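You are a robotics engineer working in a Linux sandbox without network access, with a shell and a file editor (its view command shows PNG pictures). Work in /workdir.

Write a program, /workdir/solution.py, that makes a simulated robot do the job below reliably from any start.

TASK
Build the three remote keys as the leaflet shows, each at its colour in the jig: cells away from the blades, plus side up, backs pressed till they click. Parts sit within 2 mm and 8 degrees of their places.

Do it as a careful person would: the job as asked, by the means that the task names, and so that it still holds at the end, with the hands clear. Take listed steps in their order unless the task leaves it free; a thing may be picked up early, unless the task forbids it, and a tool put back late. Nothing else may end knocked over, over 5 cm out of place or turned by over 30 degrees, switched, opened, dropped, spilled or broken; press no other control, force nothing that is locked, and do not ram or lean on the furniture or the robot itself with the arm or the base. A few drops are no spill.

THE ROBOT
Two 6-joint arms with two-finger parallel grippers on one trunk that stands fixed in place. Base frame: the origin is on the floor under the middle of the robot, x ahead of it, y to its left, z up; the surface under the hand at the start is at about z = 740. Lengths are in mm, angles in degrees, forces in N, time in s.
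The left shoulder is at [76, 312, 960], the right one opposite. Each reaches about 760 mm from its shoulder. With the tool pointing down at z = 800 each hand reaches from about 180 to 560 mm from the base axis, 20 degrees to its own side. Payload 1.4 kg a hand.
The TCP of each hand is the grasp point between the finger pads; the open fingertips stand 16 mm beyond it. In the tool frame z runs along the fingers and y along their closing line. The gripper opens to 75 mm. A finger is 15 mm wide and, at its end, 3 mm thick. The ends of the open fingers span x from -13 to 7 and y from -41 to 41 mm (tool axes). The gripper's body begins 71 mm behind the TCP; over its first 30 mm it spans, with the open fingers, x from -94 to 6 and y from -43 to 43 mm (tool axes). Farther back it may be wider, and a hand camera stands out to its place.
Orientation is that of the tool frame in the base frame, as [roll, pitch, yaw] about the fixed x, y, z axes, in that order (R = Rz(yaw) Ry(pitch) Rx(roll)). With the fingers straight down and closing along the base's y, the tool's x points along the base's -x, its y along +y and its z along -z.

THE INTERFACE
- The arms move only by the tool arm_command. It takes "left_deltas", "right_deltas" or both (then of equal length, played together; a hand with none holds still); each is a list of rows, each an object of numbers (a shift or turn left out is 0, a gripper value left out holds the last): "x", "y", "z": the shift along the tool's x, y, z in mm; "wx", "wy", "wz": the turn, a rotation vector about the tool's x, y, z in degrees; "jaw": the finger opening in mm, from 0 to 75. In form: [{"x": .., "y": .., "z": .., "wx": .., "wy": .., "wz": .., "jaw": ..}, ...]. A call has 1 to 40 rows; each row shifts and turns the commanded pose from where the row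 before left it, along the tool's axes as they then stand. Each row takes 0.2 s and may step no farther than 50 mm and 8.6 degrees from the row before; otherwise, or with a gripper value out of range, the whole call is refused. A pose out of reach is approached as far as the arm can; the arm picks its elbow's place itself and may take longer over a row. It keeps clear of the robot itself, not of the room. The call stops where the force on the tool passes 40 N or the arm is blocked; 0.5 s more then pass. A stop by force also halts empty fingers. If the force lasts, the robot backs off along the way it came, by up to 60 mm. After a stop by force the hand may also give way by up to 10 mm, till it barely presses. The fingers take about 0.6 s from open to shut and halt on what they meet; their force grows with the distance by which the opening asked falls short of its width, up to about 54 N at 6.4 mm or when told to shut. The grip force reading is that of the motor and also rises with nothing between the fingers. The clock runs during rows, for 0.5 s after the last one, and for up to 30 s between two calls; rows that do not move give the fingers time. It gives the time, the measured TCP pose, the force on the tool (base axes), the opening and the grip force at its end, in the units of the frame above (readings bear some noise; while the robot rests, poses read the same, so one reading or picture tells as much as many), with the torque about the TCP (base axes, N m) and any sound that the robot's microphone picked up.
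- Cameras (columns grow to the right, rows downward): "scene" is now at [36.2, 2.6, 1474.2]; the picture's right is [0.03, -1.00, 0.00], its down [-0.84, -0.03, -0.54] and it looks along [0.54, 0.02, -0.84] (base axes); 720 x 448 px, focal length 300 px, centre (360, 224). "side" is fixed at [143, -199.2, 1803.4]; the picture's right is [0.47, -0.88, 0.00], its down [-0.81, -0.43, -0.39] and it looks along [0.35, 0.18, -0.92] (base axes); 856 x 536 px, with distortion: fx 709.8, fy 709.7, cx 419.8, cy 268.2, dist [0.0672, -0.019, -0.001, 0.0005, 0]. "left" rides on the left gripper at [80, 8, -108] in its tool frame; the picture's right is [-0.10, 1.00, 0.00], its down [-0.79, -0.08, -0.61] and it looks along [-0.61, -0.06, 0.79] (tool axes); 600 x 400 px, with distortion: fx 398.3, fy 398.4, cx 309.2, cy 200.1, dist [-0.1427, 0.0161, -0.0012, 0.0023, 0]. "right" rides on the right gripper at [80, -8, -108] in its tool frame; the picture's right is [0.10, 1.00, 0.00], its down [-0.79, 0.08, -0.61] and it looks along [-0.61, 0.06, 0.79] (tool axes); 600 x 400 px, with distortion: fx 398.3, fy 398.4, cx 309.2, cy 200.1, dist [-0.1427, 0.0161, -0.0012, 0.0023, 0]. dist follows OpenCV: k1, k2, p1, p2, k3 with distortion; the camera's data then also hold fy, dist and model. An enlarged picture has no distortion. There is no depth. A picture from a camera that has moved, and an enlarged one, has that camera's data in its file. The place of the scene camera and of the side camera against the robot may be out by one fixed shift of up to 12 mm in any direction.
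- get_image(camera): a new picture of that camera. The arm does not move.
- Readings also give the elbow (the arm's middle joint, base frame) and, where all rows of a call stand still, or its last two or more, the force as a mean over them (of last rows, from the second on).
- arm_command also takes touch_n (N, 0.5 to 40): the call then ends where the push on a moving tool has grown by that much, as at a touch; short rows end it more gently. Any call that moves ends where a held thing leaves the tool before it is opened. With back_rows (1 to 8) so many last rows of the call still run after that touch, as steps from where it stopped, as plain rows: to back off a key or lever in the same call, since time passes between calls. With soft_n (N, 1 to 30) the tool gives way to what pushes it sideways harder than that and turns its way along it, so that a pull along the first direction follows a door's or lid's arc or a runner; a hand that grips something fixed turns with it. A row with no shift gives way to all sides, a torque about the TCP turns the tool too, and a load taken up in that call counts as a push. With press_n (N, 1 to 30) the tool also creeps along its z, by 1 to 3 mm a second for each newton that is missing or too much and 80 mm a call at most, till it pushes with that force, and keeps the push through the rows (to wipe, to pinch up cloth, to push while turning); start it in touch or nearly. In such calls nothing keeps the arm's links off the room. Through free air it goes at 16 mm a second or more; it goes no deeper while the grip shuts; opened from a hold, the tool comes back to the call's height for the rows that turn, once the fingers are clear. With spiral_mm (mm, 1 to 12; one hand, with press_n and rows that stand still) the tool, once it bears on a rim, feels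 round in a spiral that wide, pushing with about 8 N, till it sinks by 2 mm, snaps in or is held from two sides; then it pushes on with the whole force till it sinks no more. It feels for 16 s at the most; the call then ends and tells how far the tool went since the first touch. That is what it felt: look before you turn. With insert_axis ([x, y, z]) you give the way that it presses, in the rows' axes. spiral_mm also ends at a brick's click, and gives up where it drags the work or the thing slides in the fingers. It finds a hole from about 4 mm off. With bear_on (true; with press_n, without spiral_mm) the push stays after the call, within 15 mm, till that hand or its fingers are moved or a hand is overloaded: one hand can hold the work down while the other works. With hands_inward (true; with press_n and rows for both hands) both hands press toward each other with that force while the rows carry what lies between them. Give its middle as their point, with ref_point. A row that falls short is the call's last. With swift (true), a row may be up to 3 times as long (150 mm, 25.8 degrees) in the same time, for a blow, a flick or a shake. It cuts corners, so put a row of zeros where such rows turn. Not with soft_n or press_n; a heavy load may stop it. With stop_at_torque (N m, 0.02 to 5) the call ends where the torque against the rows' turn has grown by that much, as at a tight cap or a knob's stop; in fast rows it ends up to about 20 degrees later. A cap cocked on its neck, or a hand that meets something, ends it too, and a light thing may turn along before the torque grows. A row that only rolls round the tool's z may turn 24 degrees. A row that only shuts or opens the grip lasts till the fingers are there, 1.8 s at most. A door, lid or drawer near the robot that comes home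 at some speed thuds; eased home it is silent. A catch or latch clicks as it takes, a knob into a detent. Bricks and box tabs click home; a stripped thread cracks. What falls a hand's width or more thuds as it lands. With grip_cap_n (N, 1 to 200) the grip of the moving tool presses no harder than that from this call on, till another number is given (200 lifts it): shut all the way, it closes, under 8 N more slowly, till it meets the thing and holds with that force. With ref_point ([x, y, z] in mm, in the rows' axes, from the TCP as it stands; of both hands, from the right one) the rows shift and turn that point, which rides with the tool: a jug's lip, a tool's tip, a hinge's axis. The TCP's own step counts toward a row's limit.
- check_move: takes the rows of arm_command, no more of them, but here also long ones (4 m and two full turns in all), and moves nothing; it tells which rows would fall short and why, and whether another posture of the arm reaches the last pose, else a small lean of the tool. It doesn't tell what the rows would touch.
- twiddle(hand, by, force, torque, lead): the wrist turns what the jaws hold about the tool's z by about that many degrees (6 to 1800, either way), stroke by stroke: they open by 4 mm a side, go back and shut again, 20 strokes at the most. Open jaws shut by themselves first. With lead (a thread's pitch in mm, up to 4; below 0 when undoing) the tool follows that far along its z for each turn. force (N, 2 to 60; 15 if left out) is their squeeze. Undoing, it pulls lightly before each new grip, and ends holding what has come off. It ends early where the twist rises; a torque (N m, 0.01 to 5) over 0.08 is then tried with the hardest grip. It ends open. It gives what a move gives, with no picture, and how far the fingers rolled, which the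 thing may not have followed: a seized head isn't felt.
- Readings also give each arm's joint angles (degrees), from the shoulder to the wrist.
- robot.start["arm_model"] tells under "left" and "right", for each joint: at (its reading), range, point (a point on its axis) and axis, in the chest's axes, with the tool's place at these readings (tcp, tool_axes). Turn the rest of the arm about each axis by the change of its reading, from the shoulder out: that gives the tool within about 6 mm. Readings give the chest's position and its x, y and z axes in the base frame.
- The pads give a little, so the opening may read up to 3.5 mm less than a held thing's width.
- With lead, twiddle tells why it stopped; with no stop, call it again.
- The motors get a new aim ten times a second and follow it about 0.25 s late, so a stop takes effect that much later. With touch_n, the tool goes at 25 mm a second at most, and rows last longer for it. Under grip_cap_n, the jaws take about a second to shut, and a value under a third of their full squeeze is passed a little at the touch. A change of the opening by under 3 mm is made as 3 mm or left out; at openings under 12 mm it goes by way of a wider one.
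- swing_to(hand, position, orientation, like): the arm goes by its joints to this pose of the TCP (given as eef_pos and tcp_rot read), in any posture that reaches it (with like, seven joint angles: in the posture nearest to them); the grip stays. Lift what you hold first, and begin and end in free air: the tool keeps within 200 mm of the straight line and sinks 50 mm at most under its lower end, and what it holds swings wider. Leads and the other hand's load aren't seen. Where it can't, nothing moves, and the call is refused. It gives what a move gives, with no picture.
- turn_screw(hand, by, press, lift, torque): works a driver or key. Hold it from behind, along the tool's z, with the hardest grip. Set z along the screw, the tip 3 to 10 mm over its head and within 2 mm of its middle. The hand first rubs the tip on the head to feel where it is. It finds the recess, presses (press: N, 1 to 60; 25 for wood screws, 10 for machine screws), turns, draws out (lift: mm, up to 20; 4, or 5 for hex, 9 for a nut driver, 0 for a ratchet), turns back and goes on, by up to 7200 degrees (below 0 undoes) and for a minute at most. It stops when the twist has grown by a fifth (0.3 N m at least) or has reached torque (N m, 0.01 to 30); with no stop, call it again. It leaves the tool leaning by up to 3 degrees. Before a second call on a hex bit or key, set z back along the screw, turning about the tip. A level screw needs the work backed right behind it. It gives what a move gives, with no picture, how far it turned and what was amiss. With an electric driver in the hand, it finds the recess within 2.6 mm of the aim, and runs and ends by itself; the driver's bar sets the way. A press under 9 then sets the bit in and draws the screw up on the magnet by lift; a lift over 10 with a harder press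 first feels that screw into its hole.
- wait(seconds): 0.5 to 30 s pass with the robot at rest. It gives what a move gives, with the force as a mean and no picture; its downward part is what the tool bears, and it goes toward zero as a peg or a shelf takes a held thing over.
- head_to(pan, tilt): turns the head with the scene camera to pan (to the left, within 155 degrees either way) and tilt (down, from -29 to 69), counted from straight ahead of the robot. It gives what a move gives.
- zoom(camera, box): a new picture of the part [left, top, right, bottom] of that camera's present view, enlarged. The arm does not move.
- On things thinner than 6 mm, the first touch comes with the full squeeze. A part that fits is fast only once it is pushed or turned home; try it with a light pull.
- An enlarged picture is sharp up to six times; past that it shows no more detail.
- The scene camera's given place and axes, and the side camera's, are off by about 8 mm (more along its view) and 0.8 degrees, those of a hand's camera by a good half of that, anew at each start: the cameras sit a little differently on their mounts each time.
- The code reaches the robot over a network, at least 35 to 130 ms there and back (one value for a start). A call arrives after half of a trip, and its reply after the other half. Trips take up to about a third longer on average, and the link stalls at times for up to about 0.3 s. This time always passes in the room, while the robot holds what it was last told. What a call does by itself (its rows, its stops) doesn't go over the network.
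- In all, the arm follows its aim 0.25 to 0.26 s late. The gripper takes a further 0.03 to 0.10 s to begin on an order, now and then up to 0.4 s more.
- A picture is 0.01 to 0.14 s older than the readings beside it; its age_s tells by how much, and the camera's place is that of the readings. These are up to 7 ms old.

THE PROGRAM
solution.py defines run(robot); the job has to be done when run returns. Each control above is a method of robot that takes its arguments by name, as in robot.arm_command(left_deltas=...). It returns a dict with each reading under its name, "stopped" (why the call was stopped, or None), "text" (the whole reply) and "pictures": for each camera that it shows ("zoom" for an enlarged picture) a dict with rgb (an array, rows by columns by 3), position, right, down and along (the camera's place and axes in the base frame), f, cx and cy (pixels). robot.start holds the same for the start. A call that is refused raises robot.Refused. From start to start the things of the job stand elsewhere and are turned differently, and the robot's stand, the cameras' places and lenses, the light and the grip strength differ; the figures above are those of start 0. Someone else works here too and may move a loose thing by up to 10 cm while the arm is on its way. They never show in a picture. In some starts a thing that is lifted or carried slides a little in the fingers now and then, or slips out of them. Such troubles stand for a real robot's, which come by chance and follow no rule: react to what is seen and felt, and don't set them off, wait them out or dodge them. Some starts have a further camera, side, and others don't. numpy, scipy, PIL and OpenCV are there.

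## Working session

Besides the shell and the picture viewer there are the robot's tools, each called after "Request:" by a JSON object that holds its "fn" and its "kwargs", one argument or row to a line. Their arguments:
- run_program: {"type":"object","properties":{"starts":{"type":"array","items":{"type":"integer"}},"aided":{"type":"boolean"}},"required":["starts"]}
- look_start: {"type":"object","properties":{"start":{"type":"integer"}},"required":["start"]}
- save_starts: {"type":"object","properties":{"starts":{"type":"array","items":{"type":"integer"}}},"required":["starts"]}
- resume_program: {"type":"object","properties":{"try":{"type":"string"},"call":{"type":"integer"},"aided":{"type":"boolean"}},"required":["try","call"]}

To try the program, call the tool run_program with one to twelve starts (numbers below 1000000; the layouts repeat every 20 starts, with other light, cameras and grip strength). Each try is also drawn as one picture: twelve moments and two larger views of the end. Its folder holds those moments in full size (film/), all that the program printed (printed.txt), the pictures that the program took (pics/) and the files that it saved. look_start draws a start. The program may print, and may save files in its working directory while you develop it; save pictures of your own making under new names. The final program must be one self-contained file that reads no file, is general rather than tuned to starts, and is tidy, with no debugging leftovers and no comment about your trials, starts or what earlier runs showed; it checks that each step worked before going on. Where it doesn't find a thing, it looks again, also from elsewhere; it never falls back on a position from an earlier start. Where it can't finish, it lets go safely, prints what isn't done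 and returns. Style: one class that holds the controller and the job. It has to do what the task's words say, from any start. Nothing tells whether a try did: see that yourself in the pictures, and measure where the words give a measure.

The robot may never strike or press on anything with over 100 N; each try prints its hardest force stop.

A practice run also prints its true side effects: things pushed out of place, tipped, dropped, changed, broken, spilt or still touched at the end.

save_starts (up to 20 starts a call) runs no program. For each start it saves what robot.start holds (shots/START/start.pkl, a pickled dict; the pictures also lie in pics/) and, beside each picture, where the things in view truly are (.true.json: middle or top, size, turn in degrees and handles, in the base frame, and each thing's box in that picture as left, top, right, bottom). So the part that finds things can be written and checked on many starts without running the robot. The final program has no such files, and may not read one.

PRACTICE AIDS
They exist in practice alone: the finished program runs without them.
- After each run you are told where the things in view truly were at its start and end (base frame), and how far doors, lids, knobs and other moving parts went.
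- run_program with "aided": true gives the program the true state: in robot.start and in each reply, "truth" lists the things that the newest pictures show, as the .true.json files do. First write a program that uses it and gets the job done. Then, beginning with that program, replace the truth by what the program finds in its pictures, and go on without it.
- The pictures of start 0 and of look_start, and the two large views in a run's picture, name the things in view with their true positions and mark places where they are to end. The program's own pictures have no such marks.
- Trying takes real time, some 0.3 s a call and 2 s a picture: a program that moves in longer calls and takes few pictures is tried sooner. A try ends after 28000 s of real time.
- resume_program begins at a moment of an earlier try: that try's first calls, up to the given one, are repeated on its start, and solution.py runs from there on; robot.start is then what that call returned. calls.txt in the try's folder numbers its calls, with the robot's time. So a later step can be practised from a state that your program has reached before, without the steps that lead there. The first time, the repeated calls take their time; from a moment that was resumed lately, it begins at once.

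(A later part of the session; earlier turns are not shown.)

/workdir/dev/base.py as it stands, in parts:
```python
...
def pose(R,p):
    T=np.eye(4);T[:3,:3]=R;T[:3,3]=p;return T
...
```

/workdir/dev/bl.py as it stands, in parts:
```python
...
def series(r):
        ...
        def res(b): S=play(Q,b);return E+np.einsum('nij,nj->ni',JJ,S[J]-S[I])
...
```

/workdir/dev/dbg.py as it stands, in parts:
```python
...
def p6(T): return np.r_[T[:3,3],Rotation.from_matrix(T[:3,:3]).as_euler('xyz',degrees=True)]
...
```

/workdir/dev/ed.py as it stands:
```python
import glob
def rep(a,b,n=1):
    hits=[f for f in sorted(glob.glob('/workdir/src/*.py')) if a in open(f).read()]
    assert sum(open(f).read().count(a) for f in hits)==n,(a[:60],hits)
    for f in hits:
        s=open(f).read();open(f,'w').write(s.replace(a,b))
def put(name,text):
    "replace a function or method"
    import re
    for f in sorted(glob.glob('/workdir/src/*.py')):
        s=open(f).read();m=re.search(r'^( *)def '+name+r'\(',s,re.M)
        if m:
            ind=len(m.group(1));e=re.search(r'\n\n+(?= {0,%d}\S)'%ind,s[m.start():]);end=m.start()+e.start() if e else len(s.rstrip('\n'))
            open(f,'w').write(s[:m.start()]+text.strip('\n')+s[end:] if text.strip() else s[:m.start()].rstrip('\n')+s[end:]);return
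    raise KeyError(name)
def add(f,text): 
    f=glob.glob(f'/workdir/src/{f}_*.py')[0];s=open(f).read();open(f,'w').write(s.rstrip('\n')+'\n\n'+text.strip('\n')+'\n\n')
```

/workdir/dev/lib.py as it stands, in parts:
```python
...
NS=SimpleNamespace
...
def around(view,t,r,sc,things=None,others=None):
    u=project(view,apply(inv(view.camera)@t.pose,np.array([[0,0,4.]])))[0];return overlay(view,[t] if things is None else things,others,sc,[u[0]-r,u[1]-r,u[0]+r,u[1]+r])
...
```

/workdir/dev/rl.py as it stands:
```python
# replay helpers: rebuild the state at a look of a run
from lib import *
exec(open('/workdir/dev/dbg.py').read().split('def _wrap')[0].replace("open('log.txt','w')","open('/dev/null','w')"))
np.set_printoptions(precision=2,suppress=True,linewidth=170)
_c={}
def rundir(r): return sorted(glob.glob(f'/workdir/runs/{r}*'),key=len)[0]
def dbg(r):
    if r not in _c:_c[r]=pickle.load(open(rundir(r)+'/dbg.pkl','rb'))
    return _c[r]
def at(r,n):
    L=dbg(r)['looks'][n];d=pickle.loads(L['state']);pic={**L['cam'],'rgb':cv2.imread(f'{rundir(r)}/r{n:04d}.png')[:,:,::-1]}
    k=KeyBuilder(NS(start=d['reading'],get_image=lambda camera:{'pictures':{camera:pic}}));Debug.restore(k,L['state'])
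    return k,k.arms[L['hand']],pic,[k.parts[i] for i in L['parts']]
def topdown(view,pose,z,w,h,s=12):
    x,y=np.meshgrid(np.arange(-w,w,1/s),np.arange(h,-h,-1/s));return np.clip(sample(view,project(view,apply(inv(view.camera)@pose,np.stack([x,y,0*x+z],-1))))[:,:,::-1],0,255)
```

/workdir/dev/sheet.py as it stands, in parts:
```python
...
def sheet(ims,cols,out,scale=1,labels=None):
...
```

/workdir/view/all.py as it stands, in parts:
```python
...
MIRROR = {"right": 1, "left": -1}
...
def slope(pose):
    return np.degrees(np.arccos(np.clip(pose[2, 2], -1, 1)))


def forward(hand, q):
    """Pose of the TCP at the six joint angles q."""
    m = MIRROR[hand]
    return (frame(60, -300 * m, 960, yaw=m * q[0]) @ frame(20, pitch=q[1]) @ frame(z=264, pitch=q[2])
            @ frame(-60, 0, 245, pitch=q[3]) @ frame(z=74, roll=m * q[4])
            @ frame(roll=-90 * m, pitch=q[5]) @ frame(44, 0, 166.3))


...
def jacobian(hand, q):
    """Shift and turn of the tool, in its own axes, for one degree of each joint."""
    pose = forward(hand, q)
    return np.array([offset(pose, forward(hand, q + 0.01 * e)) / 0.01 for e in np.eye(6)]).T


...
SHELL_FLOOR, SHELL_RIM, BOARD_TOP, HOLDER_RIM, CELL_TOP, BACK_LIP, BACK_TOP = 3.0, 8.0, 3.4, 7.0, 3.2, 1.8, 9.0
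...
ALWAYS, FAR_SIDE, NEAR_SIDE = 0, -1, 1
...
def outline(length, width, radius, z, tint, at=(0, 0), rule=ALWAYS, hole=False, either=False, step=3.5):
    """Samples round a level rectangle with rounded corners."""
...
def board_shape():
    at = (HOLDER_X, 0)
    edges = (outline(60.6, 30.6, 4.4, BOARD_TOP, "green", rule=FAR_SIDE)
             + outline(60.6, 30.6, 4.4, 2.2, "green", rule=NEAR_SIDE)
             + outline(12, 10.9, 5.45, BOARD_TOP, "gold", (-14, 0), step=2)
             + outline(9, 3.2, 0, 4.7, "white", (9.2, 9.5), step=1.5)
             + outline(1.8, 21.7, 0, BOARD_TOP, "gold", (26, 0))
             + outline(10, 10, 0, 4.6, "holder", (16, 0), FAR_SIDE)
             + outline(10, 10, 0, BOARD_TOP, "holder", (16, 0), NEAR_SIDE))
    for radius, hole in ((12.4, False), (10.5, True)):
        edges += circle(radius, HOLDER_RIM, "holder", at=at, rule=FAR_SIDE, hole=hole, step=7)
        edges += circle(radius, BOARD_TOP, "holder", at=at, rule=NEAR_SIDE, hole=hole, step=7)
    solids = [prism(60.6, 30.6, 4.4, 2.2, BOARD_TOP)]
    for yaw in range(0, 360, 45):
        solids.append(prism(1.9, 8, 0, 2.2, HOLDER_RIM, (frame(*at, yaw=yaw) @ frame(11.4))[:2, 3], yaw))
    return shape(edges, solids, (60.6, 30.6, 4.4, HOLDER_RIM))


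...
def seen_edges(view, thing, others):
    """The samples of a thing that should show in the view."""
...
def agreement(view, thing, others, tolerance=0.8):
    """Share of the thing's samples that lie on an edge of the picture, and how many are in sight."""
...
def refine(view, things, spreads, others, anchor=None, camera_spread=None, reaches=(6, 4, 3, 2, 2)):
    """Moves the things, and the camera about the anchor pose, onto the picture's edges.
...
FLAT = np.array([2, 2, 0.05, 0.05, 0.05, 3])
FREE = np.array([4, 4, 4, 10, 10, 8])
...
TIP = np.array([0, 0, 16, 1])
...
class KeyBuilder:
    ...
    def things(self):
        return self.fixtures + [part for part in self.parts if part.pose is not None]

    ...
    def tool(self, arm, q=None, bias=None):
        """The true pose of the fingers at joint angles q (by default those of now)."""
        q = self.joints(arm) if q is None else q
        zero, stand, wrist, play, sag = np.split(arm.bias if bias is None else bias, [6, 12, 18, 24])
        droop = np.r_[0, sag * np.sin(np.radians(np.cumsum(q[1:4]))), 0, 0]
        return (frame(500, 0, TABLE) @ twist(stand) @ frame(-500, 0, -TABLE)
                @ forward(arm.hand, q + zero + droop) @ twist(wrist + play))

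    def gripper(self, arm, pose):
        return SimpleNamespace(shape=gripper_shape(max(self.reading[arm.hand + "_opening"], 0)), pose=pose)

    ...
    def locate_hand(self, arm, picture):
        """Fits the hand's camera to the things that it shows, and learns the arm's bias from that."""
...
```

```bash
cd /workdir/dev && export OMP_NUM_THREADS=1 && python3 - <<'E'
from ed import *
rep('''    edges = (outline(60.6, 30.6, 4.4, BOARD_TOP, "green", rule=FAR_SIDE)
             + outline(60.6, 30.6, 4.4, 2.2, "green", rule=NEAR_SIDE)''','''    edges = (outline(60.6, 30.6, 4.4, BOARD_TOP, "green", rule=FAR_SIDE, step=4.5)
             + outline(60.6, 30.6, 4.4, 2.2, "green", rule=NEAR_SIDE, step=4.5)''')
rep('outline(1.8, 21.7, 0, BOARD_TOP, "gold", (26, 0))','outline(1.8, 21.7, 0, BOARD_TOP, "gold", (26, 0), step=1.8)')
E
cat > x.py <<'E'
from rl import *
import collections
R=collections.defaultdict(list)
for r in sys.argv[1:]:
    for n,l in list(dbg(r)['looks'].items())[::2]:
        if n>520 or not l['share'] or l['share'][1]<350: continue
        k,arm,pic,P=at(r,n);v=k.locate_hand(arm,pic);T=k.tool(arm)
        if arm.part: arm.part.pose=T@arm.hold
        ot=k.things()+[k.gripper(arm,T)]
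        for p in k.parts:
            if p.pose is None or p is arm.part or p.spread is not FLAT or norm(p.pose[:3,3]-v.camera[:3,3])>230: continue
            o=[x for x in ot if x is not p];t=NS(**vars(p));refine(v,[t],[FREE],o);s,c=agreement(v,t,o)
            if s>.6 and c>.85*len(seen_edges(NS(**{**vars(v),'size':v.size*9,'centre':v.centre*9}),t,[]))*(.7 if p.kind=='board' else 1):
                inkey=any(p is x for b in k.built.values() for x in b.values())
                R[r[4:],arm.hand,p.kind,inkey].append([t.pose[2,3]-p.pose[2,3],slope(t.pose),s])
for key in sorted(R,key=lambda k:k[2:]+k[:2]):
    if len(R[key])>2: print(key,len(R[key]),np.median(R[key],0),np.std(R[key],0)[:2])
E
python3 x.py 016_start15 016_start17 016_start8 016_start0
```

```text
('start15', 'right', 'board', False) 10 [-0.27  0.23  0.87] [0.22 0.08]
('start17', 'right', 'board', False) 13 [-0.21  0.2   0.86] [0.31 0.12]
('start8', 'right', 'board', False) 8 [-0.05  0.15  0.89] [0.16 0.11]
('start17', 'left', 'board', True) 5 [-0.12  0.88  0.79] [1.18 0.63]
('start8', 'left', 'board', True) 8 [-0.3   0.74  0.86] [0.58 0.27]
('start0', 'left', 'shell', False) 8 [-0.11  0.17  0.98] [0.15 0.08]
('start15', 'left', 'shell', False) 7 [-0.06  0.26  0.94] [0.04 0.16]
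('start17', 'left', 'shell', False) 10 [-0.    0.14  0.98] [0.12 0.15]
('start17', 'right', 'shell', False) 4 [-0.03  0.07  0.95] [0.07 0.04]
('start8', 'left', 'shell', False) 9 [-0.1   0.11  0.98] [0.08 0.08]
('start15', 'left', 'shell', True) 9 [-0.19  0.2   0.92] [0.21 0.07]
('start17', 'left', 'shell', True) 3 [-0.6   0.26  0.98] [0.1  0.08]
('start17', 'right', 'shell', True) 7 [-0.19  0.12  0.95] [0.06 0.03]
('start8', 'left', 'shell', True) 6 [-0.18  0.16  0.98] [0.12 0.08]
```

```bash
cd /workdir/dev && export OMP_NUM_THREADS=1 && cat > x.py <<'E'
from rl import *
ims=[]
for r in sys.argv[1:]:
    for n,l in list(dbg(r)['looks'].items()):
        if n>500 or not l['parts'] or l['parts'][0]<9: continue
        k,arm,pic,P=at(r,n);v=k.locate_hand(arm,pic);T=k.tool(arm);ot=k.things()+[k.gripper(arm,T)]
        p=P[0]
        if p.spread is FLAT:
                o=[x for x in ot if x is not p];t=NS(**vars(p));refine(v,[t],[FREE],o);s,c=agreement(v,t,o)
                print(r,n,np.array([t.pose[2,3]-p.pose[2,3],slope(t.pose),s,c,(T@TIP)[2]-p.pose[2,3]]),v.share[1])
for r,n in (('016_start17',218),('016_start17',306),('016_start17',364),('016_start17',441),('016_start17',455),('016_start8',281)):
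    k,arm,pic,P=at(r,n);v=k.locate_hand(arm,pic);ot=k.things()+[k.gripper(arm,k.tool(arm))];p=P[0] if P else k.built['red']['board']
    refine(v,[p],[FREE if P else FLAT],ot);print(p6(p.pose),agreement(v,p,ot));ims.append(around(v,p,80,3,None,ot))
sheet(ims,3,'/workdir/view/a.png',1)
E
python3 x.py 015 016_start17 016_start8
```

```text
015 101 [-0.08  2.1   1.   40.   50.91] 335.0
015 103 [ 0.44  1.42  1.   40.   15.56] 300.0
015 107 [ 0.52  2.08  0.93 40.    8.32] 271.0
015 114 [ 0.24  0.88  0.98 40.    0.83] 258.0
016_start17 426 [ 0.44  1.26  0.88 40.   38.13] 170.0
016_start17 428 [ 0.01  1.09  0.84 40.   11.34] 165.0
016_start17 431 [ 0.22  0.57  0.82 40.    8.11] 166.0
016_start17 434 [-0.94  1.36  0.6  40.    1.34] 162.0
016_start17 473 [-0.09  1.77  0.91 40.   34.82] 147.0
016_start17 475 [-0.22  0.71  0.88 40.   11.78] 132.0
016_start17 479 [ 0.02  0.48  0.96 40.   10.08] 132.0
016_start17 485 [-0.03  0.44  0.63 40.    0.17] 132.0
016_start17 492 [-0.06  0.25  0.63 40.    2.64] 131.0
016_start17 495 [-0.88  1.34  0.77 40.    1.69] 131.0
016_start8 323 [-0.59  0.12  1.   40.   38.08] 283.0
016_start8 325 [ 0.03  0.55  1.   36.   11.87] 140.0
016_start8 329 [ 0.92  0.39  0.97 40.    8.52] 143.0
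016_start8 339 [ 0.41  0.66  0.83 40.    0.01] 122.0
016_start8 417 [-0.53  0.65  0.99 40.   43.91] 123.0
016_start8 419 [-0.06  0.48  0.9  40.   12.71] 109.0
016_start8 423 [-0.47  0.62  0.86 40.    8.85] 110.0
016_start8 435 [-1.81  3.34  0.64 40.    1.25] 106.0
[492.79  47.75 755.71   0.85   0.23   2.99] (0.7545401154132532, 113)
[491.74  48.25 754.86   0.41  -0.01   2.34] (0.761875904636845, 107)
[496.5  -25.98 754.63   0.21  -0.15   2.73] (0.8571482953083818, 100)
[491.62  48.15 755.     0.     0.     2.77] (0.5353544549462751, 79)
[493.52  47.34 755.    -0.     0.     2.95] (0.8217430710549702, 57)
[487.64  47.91 754.47   0.27  -0.26  -5.2 ] (0.9298481712652993, 97)
```

View /workdir/view/a.png

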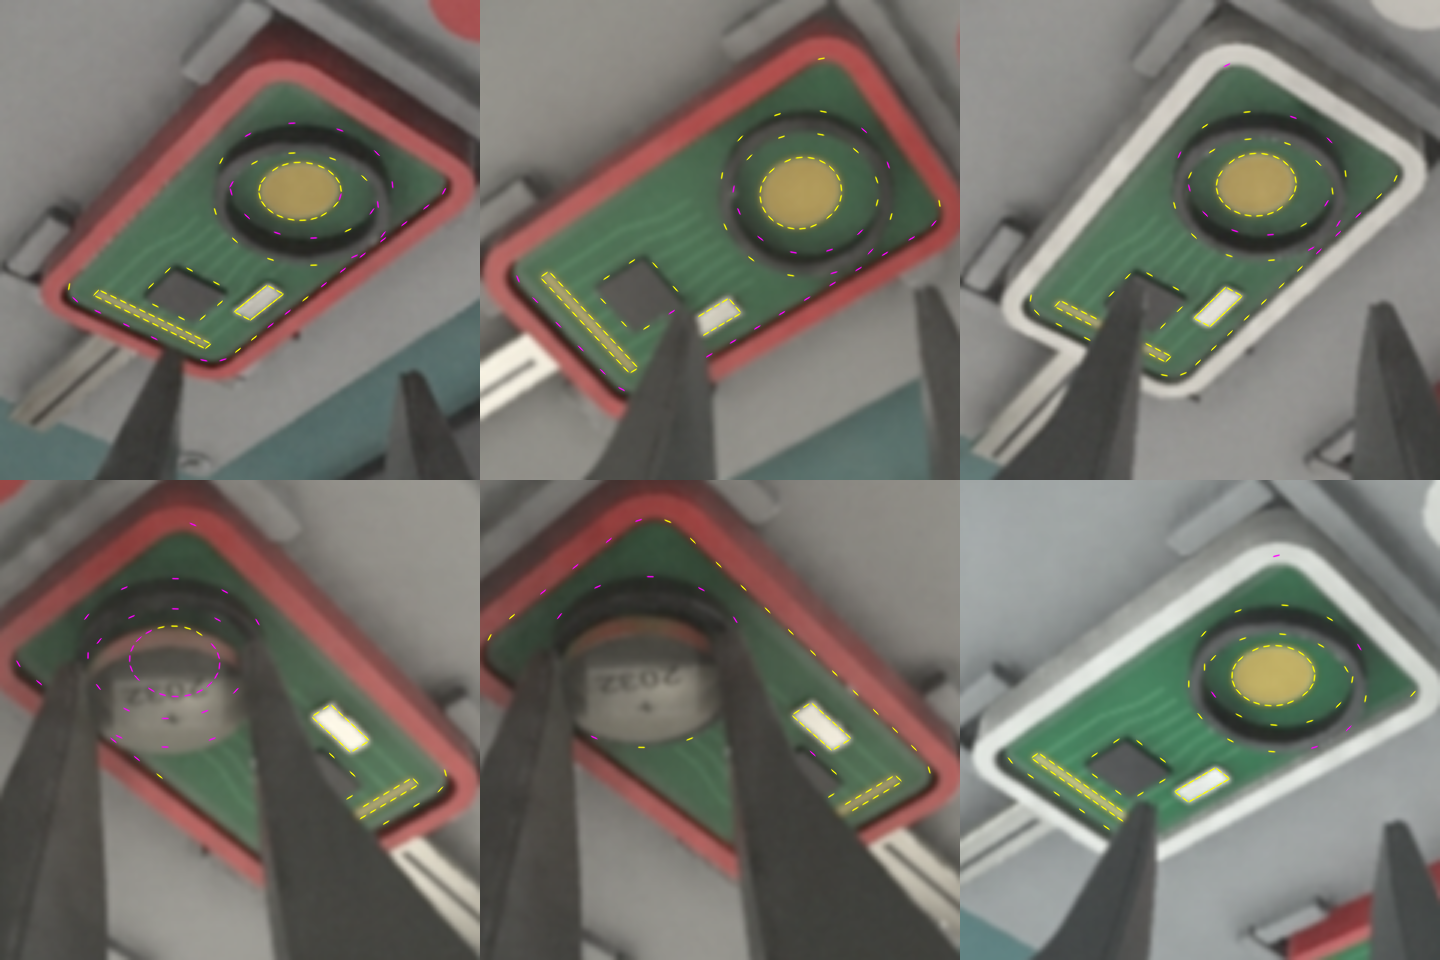

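```bash
cd /workdir/dev && export OMP_NUM_THREADS=1 && cat > x.py <<'E'
from bl import *
r='016_start0';C=dbg(r)['calls'];S=series(r)
for h in MIRROR:
    Q,A,L=S[h];T=[]
    for (n,rd,a),q in zip(C,Q):
        P=forward(h,q);J=jacobian(h,q);T.append((P[:3,:3]@J[:3]).T@rd[h+'_ft_force']*57.3/1000+(P[:3,:3]@J[3:]).T@rd[h+'_wrist_torque'])
    T=np.array(T);N=np.array([c[0] for c in C]);m=N<98;D=np.radians(A-Q)
    co=np.array([np.polyfit(D[m,j],T[m,j],1) for j in range(6)]);res=np.degrees((T-co[:,1])/co[:,0]-D)
    print(h,co.T,res[m].std(0))
    for i in np.flatnonzero(N>95)[:7]: print('  ',N[i],res[i],C[i][1][h+'_ft_force'])
E
python3 x.py
```

```text
right [[ -3.64  13.37 -65.45 -16.83   7.88  -6.61]
 [  0.06  -0.01  -0.09  -0.16  -0.01  -0.03]] [2.64 2.01 0.53 2.16 0.57 0.46]
   96 [-4.64  3.39  0.66 -3.12 -0.72 -0.01] [-1.8, -0.2, -1.4]
   97 [-1.69  6.57 -1.43 -9.04 -0.15  1.74] [-8.4, -4.7, 0.0]
   98 [ 1.85 -1.3   0.31  0.24  0.4   0.23] [0.9, 0.4, -0.2]
   99 [ 4.01 -1.37 -1.46  5.4   0.16  0.38] [-0.4, -0.7, -1.7]
   100 [ 3.32 -2.6   0.79  1.97  0.43 -0.71] [2.7, 1.3, 0.5]
   101 [ 1.42 -1.26  0.23  0.46  0.55  0.08] [1.7, -0.8, 1.8]
left [[-14.52 -13.34 -76.49  -9.42  -3.92  -5.72]
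 [ -0.01  -0.32   0.08  -0.16  -0.03   0.01]] [0.82 3.28 0.65 4.84 1.61 0.92]
   96 [0.38 1.13 0.43 1.98 0.19 0.26] [2.2, 1.4, 1.4]
   97 [-0.37  0.75  0.31  1.69  2.12  0.13] [2.5, 0.7, 1.0]
   98 [ 0.96 -1.43 -0.46 -1.55 -0.95  0.7 ] [0.1, 0.4, -1.1]
   99 [ 0.98 -0.7  -0.21 -0.63 -1.87  1.24] [0.5, 1.0, -0.3]
   100 [ 0.67 -1.29 -0.56 -2.29 -0.98  0.91] [-0.2, -0.1, -1.0]
   101 [ 1.46 -0.74 -0.28 -1.   -2.04  0.72] [0.1, 1.0, -0.4]
```

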